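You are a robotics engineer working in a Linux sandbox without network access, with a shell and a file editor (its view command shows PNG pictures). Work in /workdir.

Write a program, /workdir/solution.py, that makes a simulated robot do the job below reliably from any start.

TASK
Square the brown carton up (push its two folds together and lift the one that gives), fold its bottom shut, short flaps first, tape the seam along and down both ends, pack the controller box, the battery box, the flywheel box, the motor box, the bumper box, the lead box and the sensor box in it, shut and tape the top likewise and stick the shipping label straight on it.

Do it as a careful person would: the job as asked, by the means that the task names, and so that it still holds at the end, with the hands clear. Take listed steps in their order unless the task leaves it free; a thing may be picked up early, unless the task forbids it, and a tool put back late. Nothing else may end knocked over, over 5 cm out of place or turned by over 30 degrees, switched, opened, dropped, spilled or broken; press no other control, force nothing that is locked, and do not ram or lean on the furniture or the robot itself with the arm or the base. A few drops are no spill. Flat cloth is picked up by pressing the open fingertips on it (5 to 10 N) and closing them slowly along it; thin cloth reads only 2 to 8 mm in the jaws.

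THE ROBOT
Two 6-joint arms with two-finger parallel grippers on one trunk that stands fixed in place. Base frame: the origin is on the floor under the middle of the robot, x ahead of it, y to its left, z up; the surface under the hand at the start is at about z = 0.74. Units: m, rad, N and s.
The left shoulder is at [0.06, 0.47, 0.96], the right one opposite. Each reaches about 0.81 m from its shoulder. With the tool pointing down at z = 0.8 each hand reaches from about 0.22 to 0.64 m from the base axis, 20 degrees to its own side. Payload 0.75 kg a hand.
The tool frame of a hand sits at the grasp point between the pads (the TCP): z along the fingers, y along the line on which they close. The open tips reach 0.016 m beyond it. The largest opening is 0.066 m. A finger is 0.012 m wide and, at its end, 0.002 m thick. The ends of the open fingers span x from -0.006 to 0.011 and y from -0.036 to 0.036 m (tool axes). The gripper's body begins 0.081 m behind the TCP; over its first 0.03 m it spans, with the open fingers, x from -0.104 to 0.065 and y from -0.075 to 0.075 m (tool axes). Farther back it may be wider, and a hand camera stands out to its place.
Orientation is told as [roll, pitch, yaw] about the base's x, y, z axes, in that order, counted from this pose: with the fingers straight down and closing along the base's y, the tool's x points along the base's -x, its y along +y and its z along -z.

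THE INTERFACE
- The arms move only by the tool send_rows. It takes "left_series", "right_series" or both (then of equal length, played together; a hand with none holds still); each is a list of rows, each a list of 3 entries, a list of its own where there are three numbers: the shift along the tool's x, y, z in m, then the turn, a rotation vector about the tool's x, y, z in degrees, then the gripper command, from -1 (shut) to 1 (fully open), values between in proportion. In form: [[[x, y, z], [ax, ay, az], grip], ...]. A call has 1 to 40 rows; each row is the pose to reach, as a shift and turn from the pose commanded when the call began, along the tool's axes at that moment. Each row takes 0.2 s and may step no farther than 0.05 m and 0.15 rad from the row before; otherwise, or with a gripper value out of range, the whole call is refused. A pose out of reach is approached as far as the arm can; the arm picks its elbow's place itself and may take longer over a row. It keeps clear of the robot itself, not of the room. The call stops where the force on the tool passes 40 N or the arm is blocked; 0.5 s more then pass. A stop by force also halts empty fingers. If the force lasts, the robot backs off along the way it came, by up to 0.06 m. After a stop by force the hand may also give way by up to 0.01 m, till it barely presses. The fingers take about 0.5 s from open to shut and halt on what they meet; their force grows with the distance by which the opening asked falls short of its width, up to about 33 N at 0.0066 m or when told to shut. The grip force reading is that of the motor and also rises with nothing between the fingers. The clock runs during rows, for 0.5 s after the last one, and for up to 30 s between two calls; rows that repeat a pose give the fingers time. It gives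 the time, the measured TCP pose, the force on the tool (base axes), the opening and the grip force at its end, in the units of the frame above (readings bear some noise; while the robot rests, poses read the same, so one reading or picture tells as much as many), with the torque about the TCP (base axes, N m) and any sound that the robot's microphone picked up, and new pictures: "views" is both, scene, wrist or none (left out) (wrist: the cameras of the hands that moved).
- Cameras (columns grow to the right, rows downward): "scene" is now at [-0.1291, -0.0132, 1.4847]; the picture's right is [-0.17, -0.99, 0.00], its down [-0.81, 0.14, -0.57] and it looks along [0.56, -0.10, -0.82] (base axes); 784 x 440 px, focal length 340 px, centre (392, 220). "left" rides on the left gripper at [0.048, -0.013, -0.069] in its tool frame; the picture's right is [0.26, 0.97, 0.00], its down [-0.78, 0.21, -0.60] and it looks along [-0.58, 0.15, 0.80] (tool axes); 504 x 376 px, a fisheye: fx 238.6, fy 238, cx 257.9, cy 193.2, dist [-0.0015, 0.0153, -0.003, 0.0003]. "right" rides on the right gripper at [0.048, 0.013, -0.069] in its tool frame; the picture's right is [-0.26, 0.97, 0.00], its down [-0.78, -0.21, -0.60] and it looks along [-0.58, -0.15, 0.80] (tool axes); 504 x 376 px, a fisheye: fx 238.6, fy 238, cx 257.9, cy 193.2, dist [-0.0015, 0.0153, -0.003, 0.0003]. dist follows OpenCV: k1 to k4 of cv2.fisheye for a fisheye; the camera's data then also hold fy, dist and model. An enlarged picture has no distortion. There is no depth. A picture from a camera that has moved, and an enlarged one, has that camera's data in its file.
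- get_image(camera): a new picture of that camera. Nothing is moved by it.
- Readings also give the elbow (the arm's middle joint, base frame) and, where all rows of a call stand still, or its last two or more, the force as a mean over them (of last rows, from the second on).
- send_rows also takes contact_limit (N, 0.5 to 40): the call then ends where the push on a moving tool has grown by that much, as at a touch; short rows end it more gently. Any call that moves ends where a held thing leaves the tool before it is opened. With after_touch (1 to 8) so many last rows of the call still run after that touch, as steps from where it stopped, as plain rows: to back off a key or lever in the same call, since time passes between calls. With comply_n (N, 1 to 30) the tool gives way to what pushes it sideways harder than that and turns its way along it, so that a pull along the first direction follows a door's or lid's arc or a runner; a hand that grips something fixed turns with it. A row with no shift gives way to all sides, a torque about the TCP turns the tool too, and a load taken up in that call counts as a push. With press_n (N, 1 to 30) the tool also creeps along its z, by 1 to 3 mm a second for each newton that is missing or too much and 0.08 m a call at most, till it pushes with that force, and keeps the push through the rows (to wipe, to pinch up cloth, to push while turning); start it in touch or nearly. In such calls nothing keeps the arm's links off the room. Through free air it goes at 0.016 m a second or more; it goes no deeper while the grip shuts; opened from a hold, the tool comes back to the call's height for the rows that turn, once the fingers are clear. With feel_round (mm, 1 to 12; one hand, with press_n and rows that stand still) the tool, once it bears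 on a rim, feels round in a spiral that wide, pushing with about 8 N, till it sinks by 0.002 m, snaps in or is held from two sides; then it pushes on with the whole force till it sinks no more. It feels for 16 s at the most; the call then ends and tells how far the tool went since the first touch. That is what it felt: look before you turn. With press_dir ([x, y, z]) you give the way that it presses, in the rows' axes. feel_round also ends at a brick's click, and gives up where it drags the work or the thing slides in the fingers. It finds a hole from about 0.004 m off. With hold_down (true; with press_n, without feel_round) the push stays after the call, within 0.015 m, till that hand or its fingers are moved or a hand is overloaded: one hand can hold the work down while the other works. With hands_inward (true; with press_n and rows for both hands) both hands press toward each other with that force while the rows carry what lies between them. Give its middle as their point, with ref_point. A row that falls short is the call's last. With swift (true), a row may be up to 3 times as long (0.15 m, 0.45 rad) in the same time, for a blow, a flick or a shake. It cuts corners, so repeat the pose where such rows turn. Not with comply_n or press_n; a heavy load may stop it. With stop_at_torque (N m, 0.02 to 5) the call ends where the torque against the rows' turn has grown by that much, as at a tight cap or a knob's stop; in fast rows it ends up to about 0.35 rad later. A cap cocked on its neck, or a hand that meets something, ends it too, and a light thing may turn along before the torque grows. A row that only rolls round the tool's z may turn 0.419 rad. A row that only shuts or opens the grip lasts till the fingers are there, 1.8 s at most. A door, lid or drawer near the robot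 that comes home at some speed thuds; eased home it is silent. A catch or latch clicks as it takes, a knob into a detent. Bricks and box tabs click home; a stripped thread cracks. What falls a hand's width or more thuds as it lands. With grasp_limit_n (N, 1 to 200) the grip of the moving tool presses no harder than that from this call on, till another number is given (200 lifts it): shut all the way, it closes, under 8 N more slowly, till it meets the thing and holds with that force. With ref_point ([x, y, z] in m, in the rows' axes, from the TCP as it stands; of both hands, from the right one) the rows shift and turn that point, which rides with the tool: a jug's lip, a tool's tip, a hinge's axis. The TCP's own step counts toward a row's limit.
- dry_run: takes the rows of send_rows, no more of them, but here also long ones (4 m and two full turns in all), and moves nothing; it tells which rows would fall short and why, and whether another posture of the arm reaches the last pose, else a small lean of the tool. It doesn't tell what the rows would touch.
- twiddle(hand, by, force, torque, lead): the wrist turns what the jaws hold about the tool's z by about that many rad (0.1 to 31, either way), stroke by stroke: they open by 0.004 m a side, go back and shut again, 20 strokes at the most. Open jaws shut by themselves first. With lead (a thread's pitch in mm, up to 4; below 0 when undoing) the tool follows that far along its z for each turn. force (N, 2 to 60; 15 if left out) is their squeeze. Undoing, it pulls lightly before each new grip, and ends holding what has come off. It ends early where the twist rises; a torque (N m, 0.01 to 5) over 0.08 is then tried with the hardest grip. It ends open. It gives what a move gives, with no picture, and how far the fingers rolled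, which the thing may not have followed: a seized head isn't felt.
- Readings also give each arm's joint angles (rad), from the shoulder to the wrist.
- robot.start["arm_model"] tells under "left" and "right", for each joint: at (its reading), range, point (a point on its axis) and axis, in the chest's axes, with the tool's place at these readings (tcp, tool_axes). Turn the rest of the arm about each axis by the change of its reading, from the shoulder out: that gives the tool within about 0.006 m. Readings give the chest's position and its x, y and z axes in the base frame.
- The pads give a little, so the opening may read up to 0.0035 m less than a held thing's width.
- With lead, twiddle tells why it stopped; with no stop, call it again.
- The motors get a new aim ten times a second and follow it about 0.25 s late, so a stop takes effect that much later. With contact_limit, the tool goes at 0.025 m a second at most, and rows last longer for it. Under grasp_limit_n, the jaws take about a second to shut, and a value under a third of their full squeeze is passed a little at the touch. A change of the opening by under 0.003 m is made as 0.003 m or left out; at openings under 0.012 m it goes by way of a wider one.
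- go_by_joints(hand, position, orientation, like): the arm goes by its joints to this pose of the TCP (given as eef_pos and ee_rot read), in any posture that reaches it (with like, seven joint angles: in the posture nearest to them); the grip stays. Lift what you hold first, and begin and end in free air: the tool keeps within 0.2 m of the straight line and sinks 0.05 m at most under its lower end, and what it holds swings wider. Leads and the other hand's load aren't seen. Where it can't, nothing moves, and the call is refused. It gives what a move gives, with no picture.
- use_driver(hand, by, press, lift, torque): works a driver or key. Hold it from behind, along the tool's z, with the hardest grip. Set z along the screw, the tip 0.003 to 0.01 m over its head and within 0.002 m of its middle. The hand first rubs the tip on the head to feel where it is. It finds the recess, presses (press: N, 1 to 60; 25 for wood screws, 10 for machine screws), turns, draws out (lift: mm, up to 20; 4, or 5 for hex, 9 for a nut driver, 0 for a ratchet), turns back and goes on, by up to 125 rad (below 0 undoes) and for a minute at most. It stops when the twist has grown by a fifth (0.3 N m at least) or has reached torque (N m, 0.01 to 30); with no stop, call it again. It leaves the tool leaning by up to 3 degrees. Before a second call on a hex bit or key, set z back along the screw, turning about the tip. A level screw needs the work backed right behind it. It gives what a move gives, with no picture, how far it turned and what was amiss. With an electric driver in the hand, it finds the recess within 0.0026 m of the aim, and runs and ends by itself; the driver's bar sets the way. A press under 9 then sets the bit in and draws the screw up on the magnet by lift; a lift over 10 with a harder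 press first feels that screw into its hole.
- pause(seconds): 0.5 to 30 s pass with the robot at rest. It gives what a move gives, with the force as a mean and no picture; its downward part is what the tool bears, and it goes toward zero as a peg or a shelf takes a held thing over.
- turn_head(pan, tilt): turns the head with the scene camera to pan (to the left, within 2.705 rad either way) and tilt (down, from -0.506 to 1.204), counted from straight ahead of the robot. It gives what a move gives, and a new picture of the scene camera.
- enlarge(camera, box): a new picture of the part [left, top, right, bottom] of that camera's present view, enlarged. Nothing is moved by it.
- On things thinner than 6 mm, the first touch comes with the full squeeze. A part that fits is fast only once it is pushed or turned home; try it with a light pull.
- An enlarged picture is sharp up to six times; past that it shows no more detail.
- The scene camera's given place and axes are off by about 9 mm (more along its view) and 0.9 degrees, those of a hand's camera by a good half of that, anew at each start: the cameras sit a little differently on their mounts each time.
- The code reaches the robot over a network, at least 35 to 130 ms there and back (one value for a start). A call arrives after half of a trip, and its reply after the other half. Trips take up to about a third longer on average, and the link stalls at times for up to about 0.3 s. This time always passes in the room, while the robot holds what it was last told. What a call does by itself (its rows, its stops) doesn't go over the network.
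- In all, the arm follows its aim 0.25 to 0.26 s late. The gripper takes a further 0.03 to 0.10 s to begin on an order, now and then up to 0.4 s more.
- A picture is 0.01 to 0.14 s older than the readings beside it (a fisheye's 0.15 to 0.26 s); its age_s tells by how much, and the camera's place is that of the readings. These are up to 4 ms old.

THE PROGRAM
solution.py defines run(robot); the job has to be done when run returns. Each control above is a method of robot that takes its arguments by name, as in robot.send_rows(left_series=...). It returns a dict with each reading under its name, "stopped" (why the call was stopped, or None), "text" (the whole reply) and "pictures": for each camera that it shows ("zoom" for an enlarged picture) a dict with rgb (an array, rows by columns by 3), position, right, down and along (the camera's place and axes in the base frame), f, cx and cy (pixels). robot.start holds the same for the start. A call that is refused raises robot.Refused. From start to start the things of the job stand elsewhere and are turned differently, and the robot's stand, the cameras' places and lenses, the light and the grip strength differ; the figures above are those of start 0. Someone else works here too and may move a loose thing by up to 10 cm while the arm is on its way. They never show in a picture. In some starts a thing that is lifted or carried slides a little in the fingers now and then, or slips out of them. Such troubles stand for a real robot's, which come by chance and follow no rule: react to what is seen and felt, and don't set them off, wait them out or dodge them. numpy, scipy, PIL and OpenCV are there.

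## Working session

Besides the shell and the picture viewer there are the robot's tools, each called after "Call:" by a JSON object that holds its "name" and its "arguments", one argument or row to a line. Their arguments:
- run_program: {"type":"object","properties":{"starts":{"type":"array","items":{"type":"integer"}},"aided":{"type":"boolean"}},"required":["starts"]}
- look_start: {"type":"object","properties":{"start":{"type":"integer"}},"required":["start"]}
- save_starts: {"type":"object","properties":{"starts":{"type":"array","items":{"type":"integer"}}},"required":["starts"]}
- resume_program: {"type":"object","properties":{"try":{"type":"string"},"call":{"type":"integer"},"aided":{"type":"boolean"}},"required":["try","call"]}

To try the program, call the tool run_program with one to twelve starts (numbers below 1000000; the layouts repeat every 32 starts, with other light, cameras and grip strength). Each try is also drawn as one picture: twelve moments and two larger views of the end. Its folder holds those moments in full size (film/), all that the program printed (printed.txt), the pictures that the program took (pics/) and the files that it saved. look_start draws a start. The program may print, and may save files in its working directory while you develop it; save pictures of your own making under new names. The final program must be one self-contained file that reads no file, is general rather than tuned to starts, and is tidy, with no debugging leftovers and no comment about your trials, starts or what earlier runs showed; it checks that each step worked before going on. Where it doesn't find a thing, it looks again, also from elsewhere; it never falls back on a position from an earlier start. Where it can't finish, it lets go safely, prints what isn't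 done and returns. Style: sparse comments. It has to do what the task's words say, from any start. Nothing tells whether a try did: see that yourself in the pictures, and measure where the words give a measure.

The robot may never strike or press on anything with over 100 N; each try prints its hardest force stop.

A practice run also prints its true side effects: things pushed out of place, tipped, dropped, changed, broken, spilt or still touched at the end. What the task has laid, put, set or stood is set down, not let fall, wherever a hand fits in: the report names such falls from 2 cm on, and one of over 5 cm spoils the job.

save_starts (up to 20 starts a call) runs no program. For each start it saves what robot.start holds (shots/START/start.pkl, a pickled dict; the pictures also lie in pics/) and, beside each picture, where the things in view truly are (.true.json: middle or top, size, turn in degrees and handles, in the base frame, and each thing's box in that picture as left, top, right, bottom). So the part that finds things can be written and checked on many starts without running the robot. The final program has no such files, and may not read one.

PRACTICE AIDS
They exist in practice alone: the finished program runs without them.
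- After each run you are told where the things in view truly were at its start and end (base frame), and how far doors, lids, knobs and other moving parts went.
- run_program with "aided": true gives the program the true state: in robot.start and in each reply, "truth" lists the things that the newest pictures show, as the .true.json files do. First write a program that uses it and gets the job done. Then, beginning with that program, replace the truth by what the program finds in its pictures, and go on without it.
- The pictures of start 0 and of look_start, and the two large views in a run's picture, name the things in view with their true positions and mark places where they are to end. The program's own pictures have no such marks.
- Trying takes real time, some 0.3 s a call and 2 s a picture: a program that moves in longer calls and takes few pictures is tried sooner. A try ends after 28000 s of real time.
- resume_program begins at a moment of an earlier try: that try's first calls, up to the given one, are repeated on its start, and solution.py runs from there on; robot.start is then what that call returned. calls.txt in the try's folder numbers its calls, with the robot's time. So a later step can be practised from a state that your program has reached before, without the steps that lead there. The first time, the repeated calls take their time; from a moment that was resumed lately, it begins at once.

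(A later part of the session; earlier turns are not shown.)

```bash
cd /workdir && wc -l src/* && cat mk.sh && cat src/job.py
```

```text
   126 src/base0.py
   534 src/core.py
   132 src/dev.py
   403 src/job.py
   934 src/job2.py
   255 src/paths.py
   490 src/see.py
  2874 total
#!/bin/bash
# mk.sh "step1 step2 ..." [resume.ck] [extra.py]
cd /workdir; cat src/core.py src/see.py src/paths.py src/job.py src/job2.py src/dev.py $3 > solution.py
python3 - "$1" "$2" <<'PY'
import sys,pickle,zlib
f=open('solution.py','a'); f.write('\ndef run(robot): dev_run(robot, %r)\n'%sys.argv[1].split())
if sys.argv[2]:
    b=open(sys.argv[2],'rb').read(); f.write('STATE = %r\n'%b); print('resume',sys.argv[2].split('/')[1],'at call',pickle.loads(zlib.decompress(b))[0])
PY
python3 chk.py | grep -v unused; python3 -c "compile(open('solution.py').read(),'s','exec')"


# ------------------------------------------------------------------ the job

BODY = vec(0.248, 0.178, 0.109)
STATIONS = {  # x, y and axis of the carton, and the least distance of its middle from the table's near edge
    "open": (0.395, -0.11, -92, 0.0), "stand": (0.35, -0.05, 105, 0.09), "tape": (0.395, -0.14, 125, 0.115),
    "turn": (0.455, -0.05, 95, 0.172), "pack": (0.37, 0.0, 122, 0.095), "label": (0.37, -0.025, 119, 0.11)}
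STACKS = ((-0.07, 26, 0.024), (0.007, 8, 0.0), (0.078, -14, -0.02))  # place on the carton's axis; the hand's lean and offset there
STACK_OF = dict(zip(BOXES, (0, 0, 1, 1, 2, 2, 1)))
FLOOR = TABLE + 0.006
NOWHERE = Block(-EZ, 0, (0.01, 0.01, 0.01))


def on_table(centre, yaw, size):
    return Block((*centre[:2], TABLE + size[2] / 2), yaw, size)


def across(box, turn):
    """The width of a box between jaws that are turned so far from its length."""
    return box.size[1 - int(round(turn / 90)) % 2]


def span(box, turn, roll):
    """The widest that jaws can close on a box which they meet askew."""
    skew = rad(abs(wrap(turn, 90)))
    return across(box, turn) / np.cos(skew) / np.cos(rad(roll)) + 0.014 * np.tan(skew)


def box_grasp(box, turn, lean, roll=0, slide=0.0):
    """The open hand round a box, its x turned from the box's length, its wrist leaning that way."""
    way = heading(box.yaw + turn)
    R = expm(way * rad(roll)) @ frame(leaning(way, lean), x=way)
    pad = box.centre + slide * way
    lowest = 0.005 + 0.01 * np.cos(rad(lean)) + 0.008 * abs(np.sin(rad(lean))) + 0.015 * abs(np.sin(rad(roll)))
    pad[2] = max(pad[2], box.top - box.size[2] + lowest)
    return Pose(pad - R @ PAD, R, min(OPEN, span(box, turn, roll) + 0.024))


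def jaws(box):
    return Block(box.centre, box.yaw, (0.03, box.size[1] + 0.052, 0.1))


def pick_path(box, *how):
    grasp = box_grasp(box, *how)
    return [grasp.moved(0.025 * EZ - 0.055 * grasp.R[:, 2]), grasp.moved(0.028 * EZ), grasp, grasp.moved(0.06 * EZ)]


def put_path(box, lean, roll, slide=0.0):
    """Down at a slant, which drags a box that hangs by one end level again; then straight up."""
    down = box_grasp(box, 0, lean, roll, slide)
    return [down.moved(0.075 * EZ - 2 * slide * heading(box.yaw)), down, down.moved(0.06 * EZ)]


def raking(h, box, shift, lean, skew):
    """The fingertips press on a box's top and draw it along."""
    toward = rot_z(rad(skew)) @ unit((shoulder(h) - box.centre) * (1, 1, 0))
    on = tip_at(vec(*box.centre[:2], box.top + 0.004), frame(leaning(toward, lean), x=toward), 0.008)
    return [on.moved(0.05 * EZ + 0.03 * toward), on.moved(0.012 * EZ), on.moved(push=-7 * EZ), on.moved(shift, push=-7 * EZ),
            on.moved(shift + 0.004 * EZ), on.moved(shift + 0.05 * EZ)]


class Job:
    def __init__(self, robot):
        self.rig = Rig(robot)
        self.things = self.rig.things
        self.things.update(dict.fromkeys(BOXES, NOWHERE))
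        self.eyes = self.edges = self.flat = self.tube = self.carton = self.label = None
        self.gun = self.gun_home = self.gun_width = self.gun_rest = None
        self.droop, self.held, self.label_roll = 0.0, None, None
        self.holding = self.gun_out = False
        self.levels, self.unpacked = [FLOOR] * 3, list(BOXES)
        self.far = 0.1365

    # -------------------------------------------------------------- looking

    def calibrate(self):
        rig = self.rig
        self.things["leaflet"] = Block((0.92, 0, 0.9), 0, (0.4, 0.7, 0.4))
        self.things["clutter"] = Block((0.55, 0, 0.78), 0, (0.7, 1.4, 0.08))
        rig.rest(*HANDS)
        eyes = self.eyes = Eyes(rig)
        for _ in range(3):
            centre, yaw, _ = eyes.scene().find_flat()
            frame_points = on_table(centre, yaw, (0.47, 0.33, 0.01)).corners()
            shots = [("scene", None, eyes.scene(frame_points))]
            centre, yaw, _ = shots[0][2].find_flat(centre, yaw)
            for h in HANDS:
                views = []
                for q in eyes.viewpoints(h, centre, 8):
                    rig.travel(h, q)
                    views.append((h, eyes.hand(h), rig.joints(h)))
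                rig.rest(h)
                eyes.white[h] = np.median([view.white for _, view, _ in views], 0)
                shots += [(h, q, View(view.picture, view.position, view.axes, eyes.white[h])) for _, view, q in views]
            pickle.dump(([(h, q, v.picture) for h, q, v in shots], eyes.whole, rig.robot.truth), open("cal.dat", "wb"))  #D
            (centre, yaw), shares = eyes.calibrate(shots, centre, yaw)
            now = eyes.scene(frame_points).find_flat(centre, yaw)
            if np.median(shares) > 0.4 and now[2] > 0.5 and norm(now[0] - centre) < 0.004:
                self.flat = now[:2]
                del self.things["clutter"]
                return
        raise Failed("the cameras cannot be calibrated on the flat carton")

    def floor_at(self, point):
        return TABLE + 0.011 * ("flat" in self.things and self.things["flat"].distance(vec(*point[:2], TABLE + 0.005)) < 0)

    def spot_box(self, view, name, near=None):
        box, share = view.find_box(name, near, TABLE if near is None else self.floor_at(near))
        if near is None and box and self.floor_at(box.centre) > TABLE:
            box, share = view.find_box(name, box.centre, self.floor_at(box.centre))
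        cmp_box(self.rig, name, box, share, near is not None)  #D
        if share > 0.5:
            self.things[name] = box
        return share > 0.5

    def see_boxes(self):
        self.rig.rest(*HANDS)
        views = [self.eyes.scene(cuboid((0.24, 0.72), ys, (TABLE,))) for ys in ((-0.2, self.edges[1]), (-0.66, 0.0))]
        for name in self.unpacked:
            if not (self.held and name == self.held[1]):
                any(self.spot_box(view, name) for view in views)

    def survey(self):
        """Finds the table's edges and all the things of the job."""
        eyes = self.eyes
        ends, side = eyes.scene().find_table()
        self.edges = ends[:, 0].max(), side
        self.note_flat(eyes.scene(on_table(*self.flat, (0.6, 0.46, 0.01)).corners()))
        right = eyes.scene(cuboid((0.26, 0.8), (-0.66, 0.0), (TABLE, TABLE + 0.08)))
        self.note_gun(right)
        self.note_label(right)
        self.see_boxes()
        self.seek_lost()
        cmp_all(self)  #D

    def note_flat(self, view):
        centre, yaw, share = view.find_flat()
        if share < 0.45:
            raise Failed("the flat carton is not to be seen")
        self.flat, self.things["flat"] = (centre, yaw), on_table(centre, yaw, (0.41, 0.273, 0.012))
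        self.tube = centre - 0.085 * heading(yaw), yaw, 2

    def note_gun(self, view):
        centre, yaw, share = view.find_gun()
        if share > 0.4:
            self.gun = centre, yaw
            self.things["handle"] = on_table(centre, yaw, (0.13, 0.024, 0.046))
            self.things["roll"] = on_table(centre + rot_z(rad(yaw)) @ vec(0.155, 0.013, 0), yaw, (0.175, 0.115, 0.06))
        return share > 0.4

    def note_fallen_gun(self, view):
        centre, yaw, share, rest = view.find_fallen_gun()
        if share > 0.27:
            self.gun, self.gun_rest = (centre, wrap(yaw, 360)), rest
            handle, *others = fallen_gun(*rest)
            for name, piece in (("handle", handle), ("roll", np.vstack(others))):
                low, high = piece.min(0) * (1, 1, 0), piece.max(0)
                self.things[name] = on_table(centre + rot_z(rad(yaw)) @ (low + high) * (0.5, 0.5, 0), yaw, high - low)
        return share > 0.27

    def note_label(self, view):
        centre, yaw, share = view.find_label(self.label)
        if share > 0.5:
            self.label = centre, yaw
            self.things["feeder"] = on_table(centre + 0.013 * heading(yaw + 90), yaw, (0.135, 0.155, 0.085))
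        return share > 0.5

    def search_table(self, found, what):
        """Looks all over the table, with the arms out of the way and then with the hands' cameras."""
        self.unhand()
        self.rig.rest(*HANDS)
        for y in (0.3, -0.05, -0.4):
            if found(self.eyes.scene(cuboid((0.22, 0.8), (y - 0.33, y + 0.33), (TABLE,)))):
                return
        for h, x, y in (("left", 0.45, 0.3), ("left", 0.55, 0.05), ("right", 0.55, -0.15), ("right", 0.45, -0.4)):
            seen = found(self.eyes.peer(h, vec(x, y, TABLE), vec(0.2, 0, -1), 0.4, (0.25, 0.38)))
            self.rig.rest(h)
            if seen:
                return
        raise Failed(f"the {what} is not to be seen")

    def seek_lost(self):
        for name in self.unpacked:
            if self.things[name] is NOWHERE and not (self.held and name == self.held[1]):
                self.search_table(lambda view: self.spot_box(view, name), name + " box")

    def seek_box(self, name):
        self.things[name] = NOWHERE
        self.see_boxes()
        self.seek_lost()

    # -------------------------------------------------------------- boxes

    def grasps(self, h, name, askew=False):
        box = self.things[name]
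        tilts = list(itertools.product((0, -15, 15, -30, 30), (0, -12, 12))) if askew else [(0, 0)]
        options = [(turn + skew, lean, roll) for turn in (0, 90, 180, 270) for skew, roll in tilts
                   for lean in (-30, -20, -10, 0, 10, 20, 30, 38, 45) if span(box, turn + skew, roll) < 0.0605]
        return self.rig.ranked(h, lambda *how: pick_path(box, *how), options, ignore=(name, "flat", "leaflet", OTHER[h]),
                               cost=lambda turn, lean, roll: 0.015 * abs(wrap(turn, 90)) + 0.003 * abs(lean) + 0.03 * abs(roll))

    def packing_grasps(self, name, box):
        """Grasps with which the left hand can put this box on its stack."""
        _, lean, slide = STACKS[STACK_OF[name]]
        width = max(k for k in box.size[:2] if k < 0.0605)
        options = [(turn, lean + more, 0, slide) for turn in (0, 90, 180, 270) for more in (0, -3, 3) if across(box, turn) == width]
        return self.rig.ranked("left", lambda *how: pick_path(box, *how), options, ignore=(name, "leaflet", "right"),
                               cost=lambda turn, tilt, *_: 0.03 * abs(tilt - lean))

    def holds(self, h, box, how):
        return across(box, how[0]) - 0.006 < self.rig.width(h) < span(box, how[0], how[2]) + 0.003

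    def take(self, h, name, how, q):
        """Takes a box up; False if it is no longer where it was, or not in the jaws."""
        rig, planned = self.rig, self.things[name]
        rig.grip(**{h: box_grasp(planned, *how).gap})
        rig.travel(h, q)
        seen = self.spot_box(self.eyes.hand(h), name, planned.centre)
        box = self.things[name]
        turned = wrap(box.yaw - planned.yaw, 90 if box.size[0] == box.size[1] else 180)
        if not seen or box.size[2] != planned.size[2] or abs(turned) > 15:
            self.seek_box(name)
            return False
        box = Block(box.centre, planned.yaw + turned, box.size)
        _, above, grasp, lifted = pick_path(box, *how)
        rig.move(**{h: above}, shift=0.012)
        rig.settle(h)
        if rig.move(**{h: grasp}, shift=0.007):
            rig.grip(3, **{h: SHUT})
        cmp_grasp(rig, h, name, box, how)  #D
        width = across(box, how[0])
        holds = self.holds(h, box, how)
        rig.move(**{h: lifted.moved(gap=SHUT) if holds else [rig.aim(h).moved(gap=grasp.gap), lifted]}, shift=0.012)
        if not (holds and self.holds(h, box, how)):
            self.seek_box(name)
            return False
        home = Block(box.centre, box.yaw + 90 * round(how[0] / 90), (box.size[:2].sum() - width, width, box.size[2]))
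        self.held = h, name, home, how[1:]
        self.things[name] = NOWHERE
        rig.arm[h].carry([(*PAD, norm(home.corners() - grasp.p - grasp.R @ PAD).max() - 0.005)], weight=0.8)
        return True

    def holds_box(self):
        h, _, home, _ = self.held
        return self.rig.width(h) > home.size[1] - 0.008

    def release(self, spot, down):
        h, name, *_ = self.held
        self.rig.arm[h].carry()
        self.rig.grip(2, **{h: down.gap})
        self.things[name], self.held = spot, None

    def put(self, spot=None):
        """Sets the box in the hand down, or back where it was if something is in the way; looks for it if it was lost."""
        rig, (h, name, home, how) = self.rig, self.held
        path = start, down, above = put_path(spot or home, *how)
        rig.travel(h, rig.choose(h, lambda: path, [()], ignore=("table", *self.things))[1], pace=0.8)
        rig.settle(h, tries=1)
        for share in (0.6, 0.48, 0.36, 0.24, 0.12):
            if self.holds_box():
                rig.move(**{h: down.moved(share * (start.p - down.p), SHUT)}, shift=0.006)
            if spot and self.holds_box() and rig.pose(h).p[2] - down.p[2] > max(0.075 * share + 0.009, 0.016):
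                log("   put blocked", share, rig.lag(h))  #D
                rig.move(**{h: start.moved(gap=SHUT)}, shift=0.01)
                self.put()
                self.see_boxes()
                return
        if self.holds_box():
            rig.lower(h, down, (0.004, 0, -0.004))
        placed = self.holds_box()
        self.release(spot or home, down)
        rig.move(**{h: above}, shift=0.012)
        cmp_box(rig, name, spot or home, 1, "put")  #D
        if not placed:
            self.seek_box(name)

    def shift_box(self, h, name, spots, askew=False):
        """Moves a box to the first of the spots (centre, yaw) that suits; False if there is none."""
        box, rig = self.things[name], self.rig
        others = [self.things[k] for k in self.unpacked if k != name]
        for how, q in self.grasps(h, name, askew)[:6]:
            width = across(box, how[0])
            size = vec(box.size[:2].sum() - width, width, box.size[2])
            for centre, yaw in spots:
                spot = Block((*centre[:2], self.floor_at(centre) + size[2] / 2), yaw, size)
                if any(min(jaws(spot).gap(b), jaws(b).gap(spot)) < 0 or spot.gap(b) < 0.012 for b in others):
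                    continue
                if rig.rate(h, put_path(spot, *how[1:]), ignore=(name, "flat", OTHER[h]))[0] > 1.6:
                    log("shift", name, h, how, spot.centre, yaw)  #D
                    rig.rest(OTHER[h])
                    if self.take(h, name, how, q):
                        self.put(spot)
                    return True
        return False

    def rim(self, spot):
        """How far a box lies within the table's near and left edges."""
        return min(spot.corners()[:, 0].min() - self.edges[0], self.edges[1] - spot.corners()[:, 1].max())

    def rake(self, h, name):
        """Draws a box that cannot be grasped nearer, or away from its neighbours; False if there is no room for that."""
        rig, box = self.rig, self.things[name]
        others = [b for k, b in self.things.items() if k not in (name, "leaflet") and b is not NOWHERE]

        def room(shift):
            spot = Block(box.centre + shift, box.yaw, box.size)
            return min(0.035, self.rim(spot) - 0.01, *(spot.gap(b) for b in others))

        def gain(shift):
            reach = np.maximum(norm((box.centre + [0 * shift, shift] - shoulder(h))[:, :2]), 0.58)
            return 1.5 * (reach[0] - reach[1]) + room(shift) - room(0) - 0.1 * norm(shift)

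        shifts = [length * heading(angle) for length in (0.015, 0.03, 0.05, 0.07) for angle in range(0, 360, 15)]
        shifts = [s for s in shifts if gain(s) > 0.012 and min(room(k * s) for k in (0.25, 0.5, 0.75, 1)) > min(room(0), 0.006)]
        for shift in sorted(shifts, key=gain, reverse=True)[:8] if self.floor_at(box.centre) == TABLE else ():
            ways = rig.ranked(h, lambda *how: raking(h, box, shift, *how), itertools.product((15, 25, 35, 43, 50), (0, -20, 20, -35, 35)),
                              lambda lean, skew: 0.003 * (lean + abs(skew)), (name, "leaflet", OTHER[h]))
            if ways:
                path = raking(h, box, shift, *ways[0][0])
                log("rake", name, h, shift.round(3), ways[0][0])  #D
                rig.rest(OTHER[h])
                rig.enter({h: ways[0][1]}, path[0].gap)
                rig.move(**{h: path[1]}, shift=0.012)
                rig.settle(h)
                rig.move(**{h: path[2:]}, shift=0.005)
                self.seek_box(name)
                return True
        return False

    def station(self, name):
        x, y, axis, inset = STATIONS[name]
        return vec(max(x, self.edges[0] + inset), y, TABLE), axis

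    def flat_way(self):
        """The places through which the flat carton goes to where it is opened, with room for a hand beside the gun."""
        (start, yaw), (goal, turned) = self.flat, self.station("open")
        tools = [self.things[k] for k in ("handle", "roll", "feeder") if k in self.things]
        needs = (0.0, (0.43, 0.29, 0)), (0.205, (0.1, 0.11, 0))
        while any(tool.gap(on_table(goal + along * heading(turned), turned, size)) < 0 for tool in tools for along, size in needs):
            goal = goal + 0.005 * EY
        y = max(start[1], goal[1])
        return [(start, yaw), (vec(start[0], y, TABLE), yaw), (vec(goal[0], y, TABLE), turned), (goal, turned)]

    def work_room(self):
        """The parts of the table that the carton and the hands will need."""
        room = [on_table(*self.station(name), BODY + (0.07, 0.07, 0)) for name in STATIONS if name != "open"]
        if self.carton:
            return room
        way = self.flat_way()
        centre, yaw = way[-1]
        return room + [on_table(centre - 0.25 * heading(yaw), yaw, (0.12, 0.15, 0.1))] + [on_table(*place, (0.43, 0.3, 0.1)) for place in way]

    def parking(self, name, room):
        """Spots outside the room, those with the most space round them and in easy reach first."""
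        (near, left), spots = self.edges, []
        others = [self.things[k] for k in self.unpacked if k != name]
        for centre in cuboid(np.arange(near + 0.05, 0.68, 0.015), np.arange(0.06, min(left - 0.04, 0.58), 0.015), (0,)):
            reach = norm(centre[:2] - shoulder("left")[:2])
            for yaw in (0, 90) if reach < 0.58 else (0, -25) if reach < 0.67 else ():
                spot = on_table(centre, yaw, self.things[name].size)
                if self.rim(spot) > 0.018 and min(spot.gap(b) for b in room) > 0.005:
                    cost = (0.4 * max(reach - 0.42, 0) - 0.1 * centre[1] - min(self.rim(spot), 0.045)
                            - min([0.04, *(spot.gap(b) for b in others)]) + 0.01 * (yaw > 0))
                    spots += [(cost, centre, yaw), (cost, centre, yaw + 180)]
        return [spot[1:] for spot in sorted(spots, key=lambda spot: spot[0])]

    def clear(self):
        """Moves the boxes out of the carton's way, to where the left hand can get them."""
        relay = [(vec(x, y, 0), yaw) for x, y in ((0.37, 0.0), (0.4, 0.02), (0.34, -0.03), (0.42, -0.03)) for yaw in range(0, 360, 30)]
        slid = False
        self.seek_lost()
        for _ in range(30):
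            room = self.work_room()
            astray = [k for k in BOXES if min(self.things[k].gap(b) for b in room) < 0 or not self.grasps("left", k)]
            if not astray:
                self.rig.rest(*HANDS)
                before = {k: b.centre for k, b in self.things.items()}
                self.survey()
                if all(norm(self.things[k].centre - before[k]) < 0.015 for k in before):
                    return
                continue
            astray.sort(key=lambda k: (self.floor_at(self.things[k].centre) == TABLE, -self.things[k].centre[1]))
            remote = [k for k in astray if not self.grasps("left", k)]
            beside = [k for k in BOXES if any(k != a and self.things[k].gap(self.things[a]) < 0.04 for a in astray)]
            if not (any(self.shift_box("left", k, self.parking(k, room)) for k in astray)
                    or any(self.shift_box(h, k, relay, askew) for askew in (False, True) for k in remote for h in HANDS[::-1])
                    or any(self.rake(h, k) for k in remote for h in HANDS)
                    or any(self.shift_box("left", k, self.parking(k, room)) for k in beside)):
                if slid or any(self.things[k].gap(on_table(*place, (0.42, 0.28, 0))) < 0 for k in astray for place in self.flat_way()):
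                    break
                slid = True
                self.slide_flat()
        raise Failed("the boxes cannot be cleared out of the way")

    def keep_clear(self):
        """Moves boxes aside that have got into the standing carton's way."""
        self.see_boxes()
        room = self.work_room()
        for name in self.unpacked:
            if min(self.things[name].gap(b) for b in room) < -0.02:
                self.shift_box("left", name, self.parking(name, room))
        self.rig.rest("left")
```

```bash
cd /workdir && cat src/job2.py | sed -n 1,170p
```

```text
    # -------------------------------------------------------------- erecting the carton

    def see_tube(self, shears):
        """Looks at the lying carton; True if it is where it was."""
        (centre, yaw, _), shape = self.tube, functools.partial(tube, far=self.far)
        view = self.eyes.scene(on_table(centre + 0.04 * heading(yaw), yaw, (0.56, 0.4, 0.2)).corners())
        shear, found, turned, share = view.find_card(shape, shears, centre, yaw)
        if len(shears) > 1 and shear > 2:
            shear, found, turned, share = view.find_card(shape, shear + np.arange(-9, 10, 3), found, turned)
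        cmp_tube(self.rig, found, turned, shear, share)  #D
        if share < 0.35:
            raise Failed("the carton is not to be seen")
        self.tube = found, turned, shear
        reach = 0.17 * np.cos(rad(shear))
        self.things["flat"] = on_table(found + reach / 2 * heading(turned), turned, (0.244 + abs(reach), 0.273, 0.008 + 0.17 * np.sin(rad(shear))))
        return norm(found - centre) < 0.006 and abs(turned - yaw) < 3

    def slide_flat(self):
        rig = self.rig
        for _ in range(5):
            centre, yaw, _ = self.tube
            self.flat = centre + 0.085 * heading(yaw), yaw
            way = self.flat_way()
            off = way[-1][0] - self.flat[0]
            if abs(off[0]) < 0.015 and -0.03 < off[1] < 0.007 and abs(way[-1][1] - yaw) < 4:
                return
            plans, goals = rig.agree(lambda h, *how: sliding(h, way, *how), [()], list(itertools.product((-10, 0, 10, 20, 30), (0, 180))),
                                     lambda lean, twist: 0.004 * abs(lean), ("flat",))
            paths = {h: sliding(h, way, *plans[h]) for h in HANDS}
            rig.enter(goals, 0.04)
            if self.see_tube((2,)):
                rig.both(lambda h: paths[h][1])
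                rig.both(lambda h: paths[h][2:], shift=0.008, turn=0.04)
                self.tube = way[-1][0] - 0.085 * heading(way[-1][1]), way[-1][1], 2
            rig.rest(*HANDS)
            self.see_tube((2,))
        raise Failed("the flat carton cannot be brought to its place")

    def touch_table(self, poses):
        """Sets both hands down on the table; the heights at which they stop correct the arms' own."""
        rig = self.rig
        rig.both(lambda h: poses[h].moved(0.014 * EZ), shift=0.01)
        rig.settle(*HANDS)
        for h in HANDS:
            for depth in np.arange(-0.008, 0.02, 0.003):
                rig.move(**{h: poses[h].moved(-depth * EZ)}, shift=0.004)
                if rig.lag(h)[2] < -0.004:
                    error = rig.pose(h).tip[2] - 0.011 * abs(poses[h].R[2, 0]) - TABLE
                    log("touch", h, round(error * 1000, 1), rig.lag(h), rig.force(h))  #D
                    rig.arm[h].base = rig.arm[h].base - error * EZ
                    break
        rig.both(lambda h: poses[h].moved(0.006 * EZ))

    def open_flat(self, fold, u, force):
        rig = self.rig
        self.touch_table({h: at_fold(h, fold, u, -0.022) for h in HANDS})
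        rig.both(lambda h: [at_fold(h, fold, u, squeeze, lift) for squeeze, lift in ((-0.012, 0), (0.008, 0), (0.012, 0.022))], shift=0.004)
        for squeeze in np.arange(0.018, 0.09, 0.006):
            if not rig.both(lambda h: at_fold(h, fold, u, squeeze, 0.022), shift=0.004):
                return False
            apart = (rig.pose("right").tip - rig.pose("left").tip) @ u
            log(f"  squeeze {squeeze:.3f} apart {apart:.4f} F {rig.force('left') @ u:.0f} {rig.force('right') @ u:.0f} z {rig.pose('left').tip[2] - TABLE:.4f} {rig.pose('right').tip[2] - TABLE:.4f}", truth_of(rig, "back wall"))  #D
            if (rig.force("right") - rig.force("left")) @ u > 2 * force or apart < 0.4:
                break
        return True

    def square(self):
        """Pushes the folds together, raises the one that gives, and bends the tube past square so that it stays."""
        rig = self.rig
        for force in (24, 28, 24, 31, 21, 28, 0):
            self.see_tube((2, 20, 35, 50, 70, 90))
            if self.tube[2] < 10:
                self.slide_flat()
            centre, yaw, shear = self.tube
            if shear > 84:
                return
            u = heading(yaw)
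            fold, first = centre - 0.12 * u, max(shear, 30)

            def path(h, slide):
                start = at_fold(h, fold, u, -0.022) if shear < 10 else at_corner(h, fold, u, shear).moved(SIDE[h] * 0.02 * u)
                bend = [at_corner(h, fold + slide * u, u, angle) for angle in range(100, 141, 10) if h == "right"]
                return [start.moved(0.05 * EZ), start.moved(0.004 * EZ)] + raising(h, fold, u, first, slide) + bend

            plans, goals = rig.agree(path, [(slide,) for slide in np.arange(0, 0.21, 0.03)], ignore=("flat", "table"),
                                     cost=lambda slide: 3 * abs((centre + slide * u)[1] + 0.06))
            paths, foot = {h: path(h, *plans[h]) for h in HANDS}, fold + plans["left"][0] * u
            rig.enter(goals, SHUT)
            if not self.see_tube((shear,)):
                continue
            if self.open_flat(fold, u, force) if shear < 10 else rig.both(lambda h: paths[h][1], shift=0.01):
                rig.both(lambda h: paths[h][2:10], shift=0.008)
                tr(rig, "back wall")  #D
                rig.move(right=at_corner("right", foot, u, 97), shift=0.005)
                stop = rig.aim("left")
                rig.move(left=[stop.moved(0.002 * EZ - 0.03 * u), stop.moved(0.06 * EZ - 0.06 * u), stop.moved(0.2 * EZ - 0.16 * u)], shift=0.01)
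                rig.move(right=paths["right"][10:], shift=0.008)
                rig.pause(5)
                tr(rig, "back wall"); rep(rig, "bent", "right")  #D
                back = [at_corner("right", foot, u, angle).moved((0.008 + (130 - angle) * 0.0003) * EZ) for angle in range(130, 79, -10)]
                rig.move(right=back, shift=0.01)
                self.tube = foot + 0.12 * u, yaw, 90
            rig.both(lambda h: [rig.pose(h).moved(SIDE[h] * 0.02 * u + up * EZ) for up in (0.01, 0.08)])
            self.things["flat"] = on_table(self.tube[0], yaw, (0.3, 0.273, 0.18 if self.tube[2] > 10 else 0.012))
            rig.rest(*HANDS)
        raise Failed("the carton will not stay square")

    def see_carton(self, *states):
        """Looks at the standing carton, whose flaps are in one of the states; True if it is where it was."""
        was = self.carton
        view = self.eyes.scene(Block(was.at(), 0, (0.42, 0.56, 0.3)).corners())
        angles, centre, axis, share = view.find_card(was.shape, states or [was.angles], was.centre, was.axis)
        cmp_carton(self.rig, centre, axis, angles, share)  #D
        if share < 0.3:
            raise Failed("the carton is not to be seen")
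        self.place(Carton(centre, axis, was.rim, angles))
        return norm(centre - was.centre) < 0.007 and abs(axis - was.axis) < 3

    def see_flaps(self):
        """Looks at how far the upper flaps are folded; gives the near one's angle, which hardly shows in the outline."""
        upright, folded = ((0, 0, 0), (45, 0, 0), (70, 5, 5), (90, 0, 0), (87, 0, 44)), ((87, 50, 50), (87, 70, 70), (90, 90, 90))
        self.see_carton(*((short, near, short, far) for short, near, far in (upright if self.carton.angles[1] < 30 else folded)))
        return self.carton.angles[1]

    def place(self, carton):
        self.things.pop("flat", None)
        self.carton, self.things["carton"] = carton, carton.block()

    def stands(self, felt):
        """Whether the carton that was being tipped now stands; it is looked at unless the hands have felt that."""
        if felt is None:
            view = self.eyes.scene(cuboid((0.2, 0.62), (-0.36, 0.24), (TABLE, TABLE + 0.28)))
            up = view.find_card(self.carton.shape, [self.carton.angles], self.carton.centre, self.carton.axis)[3]
            down = view.find_card(functools.partial(tube, far=self.far), [self.tube[2]], *self.tube[:2])[3]
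            log("stands", round(up, 2), round(down, 2))  #D
            felt = up >= down
        self.things.pop("flat" if felt else "carton", None)
        return felt

    def stand_up(self, rim=ON_FLAPS):
        """Takes the lying carton by its near short flaps and stands it up, with these on top."""
        rig, goal = self.rig, Carton(*self.station("stand"), rim)
        ways = list(itertools.product((15, 22, 29, 36), (90, 82, 74, 66)))
        for _ in range(4):
            self.see_tube((self.tube[2],))
            plans, goals = rig.agree(lambda h, *how: sum(standing_up(h, *self.tube, self.far, goal, *how), []), ways,
                                     cost=lambda pitch, most: 0.004 * pitch - 0.015 * (most - 90), ignore=("flat",))
            paths = {h: standing_up(h, *self.tube, self.far, goal, *plans[h]) for h in HANDS}
            rig.enter(goals, 0.055)
            if not self.see_tube((self.tube[2],)):
                continue
            rig.both(lambda h: paths[h][0][1])
            rig.settle(*HANDS)
            if rig.both(lambda h: paths[h][0][2], shift=0.01):
                rig.grip(3, left=SHUT, right=SHUT)
            rep(rig, "pinch")  #D
            if all(0.0012 < rig.width(h) < 0.006 for h in HANDS):
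                rig.both(lambda h: paths[h][1], shift=0.012)
                rep(rig, "stood")  #D
                stood = all(0.0012 < rig.width(h) < 0.006 and norm(rig.lag(h)) < 0.02 for h in HANDS)
                rig.grip(2, left=0.045, right=0.045)
                rig.both(lambda h: paths[h][2], shift=0.012)
                self.place(goal)
                rig.rest(*HANDS)
                if self.stands(stood or None):
                    return
            else:
                rig.grip(2, left=0.055, right=0.055)
                rig.both(lambda h: paths[h][0][0], shift=0.012)
```

```bash
cd /workdir && ./mk.sh "$(cat ALL)"; ls runs/122* | head -30
```

```text
undefined self top
runs/122_start26:
calls.txt
film
film.png
pics
printed.txt
solution.py

runs/122_start27:
calls.txt
film
film.png
pics
printed.txt
solution.py

runs/122_start28:
calls.txt
film
film.png
pics
printed.txt
solution.py

runs/122_start29:
calls.txt
film
film.png
pics
printed.txt
```

Call:
{"name": "run_program", "arguments": {
  "starts": [26,28,29,30,31],
  "aided": true
}}

```text
start 26: the program ran to its end; ended at 2017 s after 1034 calls; force stops 0; side effects: none; picture: runs/123_start26/film.png
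truly, at the start (base frame, m): brown carton middle [0.354, 0.021, 0.742], turned -85.0 degrees; controller box middle [0.487, 0.222, 0.752], turned -86.0 degrees; brown carton inside top [0.31, 0.017, 0.828], turned -85.0 degrees; battery box middle [0.536, 0.445, 0.756], turned 109.0 degrees; flywheel box middle [0.588, -0.041, 0.75], turned -57.0 degrees; motor box middle [0.334, 0.335, 0.759], turned 46.0 degrees; bumper box middle [0.353, 0.248, 0.754], turned -108.0 degrees; lead box middle [0.587, 0.11, 0.753], turned 27.0 degrees; sensor box middle [0.611, 0.297, 0.751], turned -77.0 degrees; shipping label middle [0.73, -0.216, 0.815], turned -94.0 degrees; brown carton back wall middle [0.368, -0.149, 0.752], turned to 178.0 degrees (shut 90.0, open 0.0); brown carton left wall middle [0.351, 0.056, 0.749], turned to 2.0 degrees (shut 90.0, open 0.0); brown carton back bottom flap middle [0.274, -0.156, 0.752], turned to 0.0 degrees (shut 90.0, open 0.0); brown carton front bottom flap middle [0.261, 0.013, 0.742], turned to 0.0 degrees (shut 90.0, open 0.0); brown carton back top flap middle [0.461, -0.141, 0.752], turned to 0.0 degrees (shut 90.0, open 0.0); brown carton left bottom flap middle [0.262, 0.048, 0.749], turned to 0.0 degrees (shut 90.0, open 0.0)
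truly, at the end (base frame, m): brown carton middle [0.443, 0.007, 0.792], turned -64.0 degrees; controller box middle [0.333, 0.035, 0.759], turned 117.0 degrees; brown carton inside top [0.366, -0.032, 0.748], turned -64.0 degrees; battery box middle [0.332, 0.032, 0.787], turned -64.0 degrees; flywheel box middle [0.364, -0.032, 0.753], turned -153.0 degrees; motor box middle [0.365, -0.031, 0.782], turned -152.0 degrees; bumper box middle [0.4, -0.098, 0.761], turned 117.0 degrees; lead box middle [0.397, -0.098, 0.788], turned 117.0 degrees; sensor box middle [0.367, -0.036, 0.812], turned 27.0 degrees; shipping label middle [0.402, -0.009, 0.845], turned 26.0 degrees; red tape gun middle [0.495, -0.336, 0.769], turned 18.0 degrees
truly, parts that move: brown carton back wall turns from 90 (shut) to 0 (open) degrees: 178 at the start, 45 to 178 on the way, 88 at the end; brown carton left wall turns from 90 (shut) to 0 (open) degrees: 2 at the start, 2 to 135 on the way, 92 at the end; brown carton back bottom flap turns from 90 (shut) to 0 (open) degrees: 0 at the start, -0.2 to 90.4 on the way, 90 at the end; brown carton front bottom flap turns from 90 (shut) to 0 (open) degrees: 0 at the start, 0 to 90.4 on the way, 90 at the end; brown carton back top flap turns from 90 (shut) to 0 (open) degrees: 0 at the start, -0.2 to 90.3 on the way, 90 at the end; brown carton left bottom flap turns from 90 (shut) to 0 (open) degrees: 0 at the start, -0.2 to 154.2 on the way, 89.7 at the end; brown carton left top flap turns from 90 (shut) to 0 (open) degrees: 0 at the start, -0.5 to 99.4 on the way, 89.9 at the end; brown carton front top flap turns from 90 (shut) to 0 (open) degrees: 0 at the start, -0.8 to 90.3 on the way, 90.1 at the end

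start 28: the program ran to its end; ended at 2120 s after 1042 calls; force stops 0; side effects: none; picture: runs/123_start28/film.png
truly, at the start (base frame, m): brown carton middle [0.369, -0.042, 0.742], turned -84.0 degrees; controller box middle [0.64, 0.081, 0.752], turned -69.0 degrees; brown carton inside top [0.325, -0.046, 0.828], turned -84.0 degrees; battery box middle [0.514, 0.128, 0.756], turned 137.0 degrees; flywheel box middle [0.413, 0.227, 0.75], turned 33.0 degrees; motor box middle [0.465, 0.354, 0.759], turned -173.0 degrees; bumper box middle [0.569, 0.286, 0.754], turned 107.0 degrees; lead box middle [0.586, -0.096, 0.753], turned -88.0 degrees; sensor box middle [0.299, 0.215, 0.751], turned -72.0 degrees; shipping label middle [0.705, -0.376, 0.815], turned -85.0 degrees; brown carton back wall middle [0.388, -0.21, 0.752], turned to 178.0 degrees (shut 90.0, open 0.0); brown carton back bottom flap middle [0.295, -0.221, 0.752], turned to 0.0 degrees (shut 90.0, open 0.0); brown carton front bottom flap middle [0.276, -0.052, 0.742], turned to 0.0 degrees (shut 90.0, open 0.0); brown carton left wall middle [0.366, -0.007, 0.749], turned to 2.0 degrees (shut 90.0, open 0.0); brown carton left bottom flap middle [0.276, -0.017, 0.749], turned to 0.0 degrees (shut 90.0, open 0.0); brown carton back top flap middle [0.481, -0.2, 0.752], turned to 0.0 degrees (shut 90.0, open 0.0)
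truly, at the end (base frame, m): brown carton middle [0.455, 0.003, 0.792], turned -65.0 degrees; controller box middle [0.34, 0.036, 0.759], turned 116.0 degrees; brown carton inside top [0.377, -0.034, 0.748], turned -65.0 degrees; battery box middle [0.342, 0.032, 0.787], turned -63.0 degrees; flywheel box middle [0.378, -0.035, 0.753], turned 115.0 degrees; motor box middle [0.376, -0.036, 0.782], turned -64.0 degrees; bumper box middle [0.408, -0.102, 0.761], turned 117.0 degrees; lead box middle [0.408, -0.101, 0.788], turned 115.0 degrees; sensor box middle [0.376, -0.034, 0.812], turned 26.0 degrees; shipping label middle [0.705, -0.376, 0.815], turned -85.0 degrees; red tape gun middle [0.447, -0.437, 0.769], turned 11.0 degrees
truly, parts that move: brown carton back wall turns from 90 (shut) to 0 (open) degrees: 178 at the start, 45 to 178 on the way, 88.3 at the end; brown carton back bottom flap turns from 90 (shut) to 0 (open) degrees: 0 at the start, -0.6 to 90.4 on the way, 90 at the end; brown carton front bottom flap turns from 90 (shut) to 0 (open) degrees: 0 at the start, 0 to 90.4 on the way, 90 at the end; brown carton left wall turns from 90 (shut) to 0 (open) degrees: 2 at the start, 2 to 93.9 on the way, 91.7 at the end; brown carton left bottom flap turns from 90 (shut) to 0 (open) degrees: 0 at the start, -0.9 to 154.5 on the way, 89.7 at the end; brown carton back top flap turns from 90 (shut) to 0 (open) degrees: 0 at the start, -0.1 to 90.3 on the way, 90.2 at the end; brown carton left top flap turns from 90 (shut) to 0 (open) degrees: 0 at the start, -0.5 to 110.3 on the way, 90 at the end; brown carton front top flap turns from 90 (shut) to 0 (open) degrees: 0 at the start, -0.6 to 90.3 on the way, 90.2 at the end

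start 29: the program ran to its end; ended at 1188 s after 543 calls; force stops 1, the hardest at 40 N; side effects: none; picture: runs/123_start29/film.png
truly, at the start (base frame, m): brown carton middle [0.39, 0.072, 0.742], turned -91.0 degrees; controller box middle [0.445, 0.28, 0.752], turned 17.0 degrees; brown carton inside top [0.346, 0.072, 0.828], turned -91.0 degrees; battery box middle [0.325, 0.366, 0.756], turned 116.0 degrees; flywheel box middle [0.602, 0.137, 0.75], turned 10.0 degrees; motor box middle [0.284, 0.25, 0.759], turned -170.0 degrees; bumper box middle [0.635, 0.327, 0.754], turned 57.0 degrees; lead box middle [0.578, -0.069, 0.753], turned -67.0 degrees; sensor box middle [0.449, 0.404, 0.751], turned 156.0 degrees; shipping label middle [0.708, -0.23, 0.815], turned -106.0 degrees; brown carton back wall middle [0.387, -0.098, 0.752], turned to 178.0 degrees (shut 90.0, open 0.0); brown carton back bottom flap middle [0.293, -0.097, 0.752], turned to 0.0 degrees (shut 90.0, open 0.0); brown carton back top flap middle [0.481, -0.1, 0.752], turned to 0.0 degrees (shut 90.0, open 0.0); brown carton front bottom flap middle [0.296, 0.073, 0.742], turned to 0.0 degrees (shut 90.0, open 0.0); brown carton left bottom flap middle [0.301, 0.108, 0.749], turned to 0.0 degrees (shut 90.0, open 0.0); brown carton left wall middle [0.391, 0.107, 0.749], turned to 2.0 degrees (shut 90.0, open 0.0)
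truly, at the end (base frame, m): brown carton middle [0.299, -0.05, 0.792], turned 121.0 degrees; controller box middle [0.414, -0.068, 0.759], turned -59.0 degrees; brown carton inside top [0.373, -0.005, 0.748], turned 121.0 degrees; battery box middle [0.414, -0.067, 0.787], turned 117.0 degrees; flywheel box middle [0.602, 0.137, 0.75], turned 10.0 degrees; motor box middle [0.284, 0.25, 0.759], turned -170.0 degrees; bumper box middle [0.635, 0.327, 0.754], turned 57.0 degrees; lead box middle [0.331, 0.522, 0.753], turned -179.0 degrees; sensor box middle [0.449, 0.404, 0.751], turned 156.0 degrees; shipping label middle [0.708, -0.23, 0.815], turned -106.0 degrees; red tape gun middle [0.464, -0.387, 0.769], turned 19.0 degrees
truly, parts that move: brown carton back wall turns from 90 (shut) to 0 (open) degrees: 178 at the start, 45 to 178 on the way, 88 at the end; brown carton back bottom flap turns from 90 (shut) to 0 (open) degrees: 0 at the start, -0.9 to 90.3 on the way, 90 at the end; brown carton back top flap turns from 90 (shut) to 0 (open) degrees: 0 at the start, -1.8 to 0 on the way, -1.3 at the end; brown carton front bottom flap turns from 90 (shut) to 0 (open) degrees: 0 at the start, 0 to 90.4 on the way, 90.2 at the end; brown carton left bottom flap turns from 90 (shut) to 0 (open) degrees: 0 at the start, -0.6 to 152.1 on the way, 89.9 at the end; brown carton left wall turns from 90 (shut) to 0 (open) degrees: 2 at the start, 2 to 97 on the way, 92 at the end; brown carton left top flap turns from 90 (shut) to 0 (open) degrees: 0 at the start, -0.1 to 0.4 on the way, -0.1 at the end; brown carton front top flap turns from 90 (shut) to 0 (open) degrees: 0 at the start, -0.5 to 1.3 on the way, -0.5 at the end

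start 30: the program ran to its end; ended at 2212 s after 1156 calls; force stops 0; side effects: none; picture: runs/123_start30/film.png
truly, at the start (base frame, m): brown carton middle [0.378, -0.008, 0.742], turned -75.0 degrees; controller box middle [0.397, 0.246, 0.752], turned 104.0 degrees; brown carton inside top [0.335, -0.019, 0.828], turned -75.0 degrees; battery box middle [0.302, 0.368, 0.756], turned -69.0 degrees; flywheel box middle [0.518, 0.182, 0.75], turned 3.0 degrees; motor box middle [0.63, 0.084, 0.759], turned -172.0 degrees; bumper box middle [0.625, 0.194, 0.754], turned -87.0 degrees; lead box middle [0.596, -0.044, 0.753], turned 35.0 degrees; sensor box middle [0.517, 0.337, 0.751], turned 160.0 degrees; shipping label middle [0.67, -0.338, 0.815], turned -108.0 degrees; brown carton left top flap middle [0.456, 0.05, 0.749], turned to 0.0 degrees (shut 90.0, open 0.0); brown carton left wall middle [0.369, 0.026, 0.749], turned to 2.0 degrees (shut 90.0, open 0.0); brown carton front top flap middle [0.469, 0.017, 0.742], turned to 0.0 degrees (shut 90.0, open 0.0); brown carton left bottom flap middle [0.282, 0.003, 0.749], turned to 0.0 degrees (shut 90.0, open 0.0); brown carton front bottom flap middle [0.288, -0.032, 0.742], turned to 0.0 degrees (shut 90.0, open 0.0); brown carton back bottom flap middle [0.332, -0.196, 0.752], turned to 0.0 degrees (shut 90.0, open 0.0)
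truly, at the end (base frame, m): brown carton middle [0.449, 0.004, 0.792], turned -64.0 degrees; controller box middle [0.332, 0.033, 0.759], turned -64.0 degrees; brown carton inside top [0.371, -0.034, 0.748], turned -64.0 degrees; battery box middle [0.334, 0.03, 0.787], turned 115.0 degrees; flywheel box middle [0.369, -0.038, 0.753], turned 116.0 degrees; motor box middle [0.369, -0.038, 0.782], turned -155.0 degrees; bumper box middle [0.405, -0.102, 0.761], turned 117.0 degrees; lead box middle [0.406, -0.103, 0.788], turned -63.0 degrees; sensor box middle [0.371, -0.04, 0.812], turned -154.0 degrees; shipping label middle [0.67, -0.338, 0.815], turned -108.0 degrees; red tape gun middle [0.411, -0.366, 0.769], turned 7.0 degrees
truly, parts that move: brown carton left top flap turns from 90 (shut) to 0 (open) degrees: 0 at the start, -0.3 to 106.3 on the way, 90 at the end; brown carton left wall turns from 90 (shut) to 0 (open) degrees: 2 at the start, 2 to 95.9 on the way, 91.6 at the end; brown carton front top flap turns from 90 (shut) to 0 (open) degrees: 0 at the start, -0.2 to 90.3 on the way, 90.2 at the end; brown carton left bottom flap turns from 90 (shut) to 0 (open) degrees: 0 at the start, -0.6 to 154 on the way, 89.8 at the end; brown carton front bottom flap turns from 90 (shut) to 0 (open) degrees: 0 at the start, -0.2 to 90.4 on the way, 90 at the end; brown carton back bottom flap turns from 90 (shut) to 0 (open) degrees: 0 at the start, -0.8 to 90.4 on the way, 90 at the end; brown carton back wall turns from 90 (shut) to 0 (open) degrees: 178 at the start, 45 to 178 on the way, 88.4 at the end; brown carton back top flap turns from 90 (shut) to 0 (open) degrees: 0 at the start, -0.8 to 90.3 on the way, 90.2 at the end

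start 31: the program ran to its end; ended at 290 s after 135 calls; force stops 0; side effects: none; picture: runs/123_start31/film.png
truly, at the start (base frame, m): brown carton middle [0.436, 0.087, 0.742], turned -87.0 degrees; controller box middle [0.411, 0.301, 0.752], turned -19.0 degrees; brown carton inside top [0.391, 0.085, 0.828], turned -87.0 degrees; battery box middle [0.343, 0.427, 0.756], turned -164.0 degrees; flywheel box middle [0.581, 0.361, 0.75], turned -9.0 degrees; motor box middle [0.315, 0.278, 0.759], turned 2.0 degrees; bumper box middle [0.619, 0.232, 0.754], turned 150.0 degrees; lead box middle [0.636, 0.078, 0.753], turned -40.0 degrees; sensor box middle [0.464, 0.411, 0.751], turned -108.0 degrees; shipping label middle [0.657, -0.202, 0.815], turned -76.0 degrees; brown carton back bottom flap middle [0.35, -0.088, 0.752], turned to 0.0 degrees (shut 90.0, open 0.0); brown carton back wall middle [0.444, -0.083, 0.752], turned to 178.0 degrees (shut 90.0, open 0.0); brown carton front bottom flap middle [0.342, 0.082, 0.742], turned to 0.0 degrees (shut 90.0, open 0.0); brown carton left bottom flap middle [0.344, 0.117, 0.749], turned to 0.0 degrees (shut 90.0, open 0.0); brown carton left wall middle [0.434, 0.122, 0.749], turned to 2.0 degrees (shut 90.0, open 0.0); brown carton back top flap middle [0.538, -0.078, 0.752], turned to 0.0 degrees (shut 90.0, open 0.0)
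truly, at the end (base frame, m): brown carton middle [0.399, 0.102, 0.742], turned -92.0 degrees; controller box middle [0.342, 0.57, 0.752], turned -180.0 degrees; brown carton inside top [0.354, 0.104, 0.828], turned -92.0 degrees; battery box middle [0.343, 0.427, 0.756], turned -164.0 degrees; flywheel box middle [0.581, 0.361, 0.75], turned -9.0 degrees; motor box middle [0.444, 0.568, 0.759], turned 91.0 degrees; bumper box middle [0.619, 0.232, 0.754], turned 150.0 degrees; lead box middle [0.636, 0.078, 0.753], turned -40.0 degrees; sensor box middle [0.464, 0.411, 0.751], turned -108.0 degrees; shipping label middle [0.657, -0.202, 0.815], turned -76.0 degrees; red tape gun middle [0.416, -0.3, 0.769], turned 1.0 degrees
truly, parts that move: brown carton back bottom flap turns from 90 (shut) to 0 (open) degrees: 0 at the start, 0 to 0 on the way, 0 at the end; brown carton back wall turns from 90 (shut) to 0 (open) degrees: 178 at the start, 178 to 178 on the way, 178 at the end; brown carton front bottom flap turns from 90 (shut) to 0 (open) degrees: 0 at the start, 0 to 0.1 on the way, 0.1 at the end; brown carton left bottom flap turns from 90 (shut) to 0 (open) degrees: 0 at the start, 0 to 0 on the way, 0 at the end; brown carton left wall turns from 90 (shut) to 0 (open) degrees: 2 at the start, 2 to 2 on the way, 2 at the end; brown carton back top flap turns from 90 (shut) to 0 (open) degrees: 0 at the start, 0 to 0 on the way, 0 at the end; brown carton left top flap turns from 90 (shut) to 0 (open) degrees: 0 at the start, 0 to 0 on the way, 0 at the end; brown carton right bottom flap turns from 90 (shut) to 0 (open) degrees: -0 at the start, -0 to -0 on the way, -0 at the end
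```

```bash
cd /workdir && grep -n "def " src/job2.py | sed -n 10,80p | tr '\n' ';' | sed 's/    def //g'
```

```text
130:stands(self, felt):;141:stand_up(self, rim=ON_FLAPS):;174:drag(self, at, axis, within=0.012):;203:shove(self, at, axis, within=0.015):;230:approach(self, build, own, cost=None, gap=SHUT):;240:crease_short_flaps(self, most):;245:    path(h, carton, steep):;248:    bend(first, last, shift=0.008):;252:    caught():;275:turn_flaps(self, plans, first, last):;288:turn_one_by_one(self, plans, first):;294:let_go(self):;301:unhand(self):;308:fold_long_flaps(self):;312:    path(h, carton, *how):;322:hold_shut(self, plans):;340:close_bottom(self):;354:look_for_gun(self, centre, yaw):;357:see_gun(self):;366:rate_stroke(self, carton, slant):;370:can_tape(self, centre, axis, score=1.5):;380:taping_station(self):;395:bring_to_tape(self):;401:holds_gun(self):;404:gun_ways(self):;408:take_gun(self):;440:recover_gun(self):;455:right_gun(self):;491:put_gun(self):;517:roll(self, along, up, tilt, inward=0.0, down=0.0):;530:roll_strip(self, force):;561:see_seam(self):;575:taped(self, depth):;586:hold_taped(self):;599:tape_half(self, shut):;624:tape_bottom(self):;627:tape_top(self):;630:turn_round(self):;637:lay_down(self):;669:turn_upright(self):;672:stow(self):;709:lies_in_carton(self, name):;714:pack_box(self, name):;724:pack(self):;732:restage(self, name):;740:fold_top(self):;744:    first(h, carton, lean):;747:    path(h, carton, lean, *how):;767:close_top(self):;778:see_label(self):;786:peel_label(self):;812:sight_label(self, profile):;818:bring_label(self):;835:lay_label(self, pitch, roll):;853:dab(self, along, gap=0.034):;858:stick_label(self):;879:press_label(self):;894:stand_clear(self):;898:    leave(h):;921:def run(robot):;
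```

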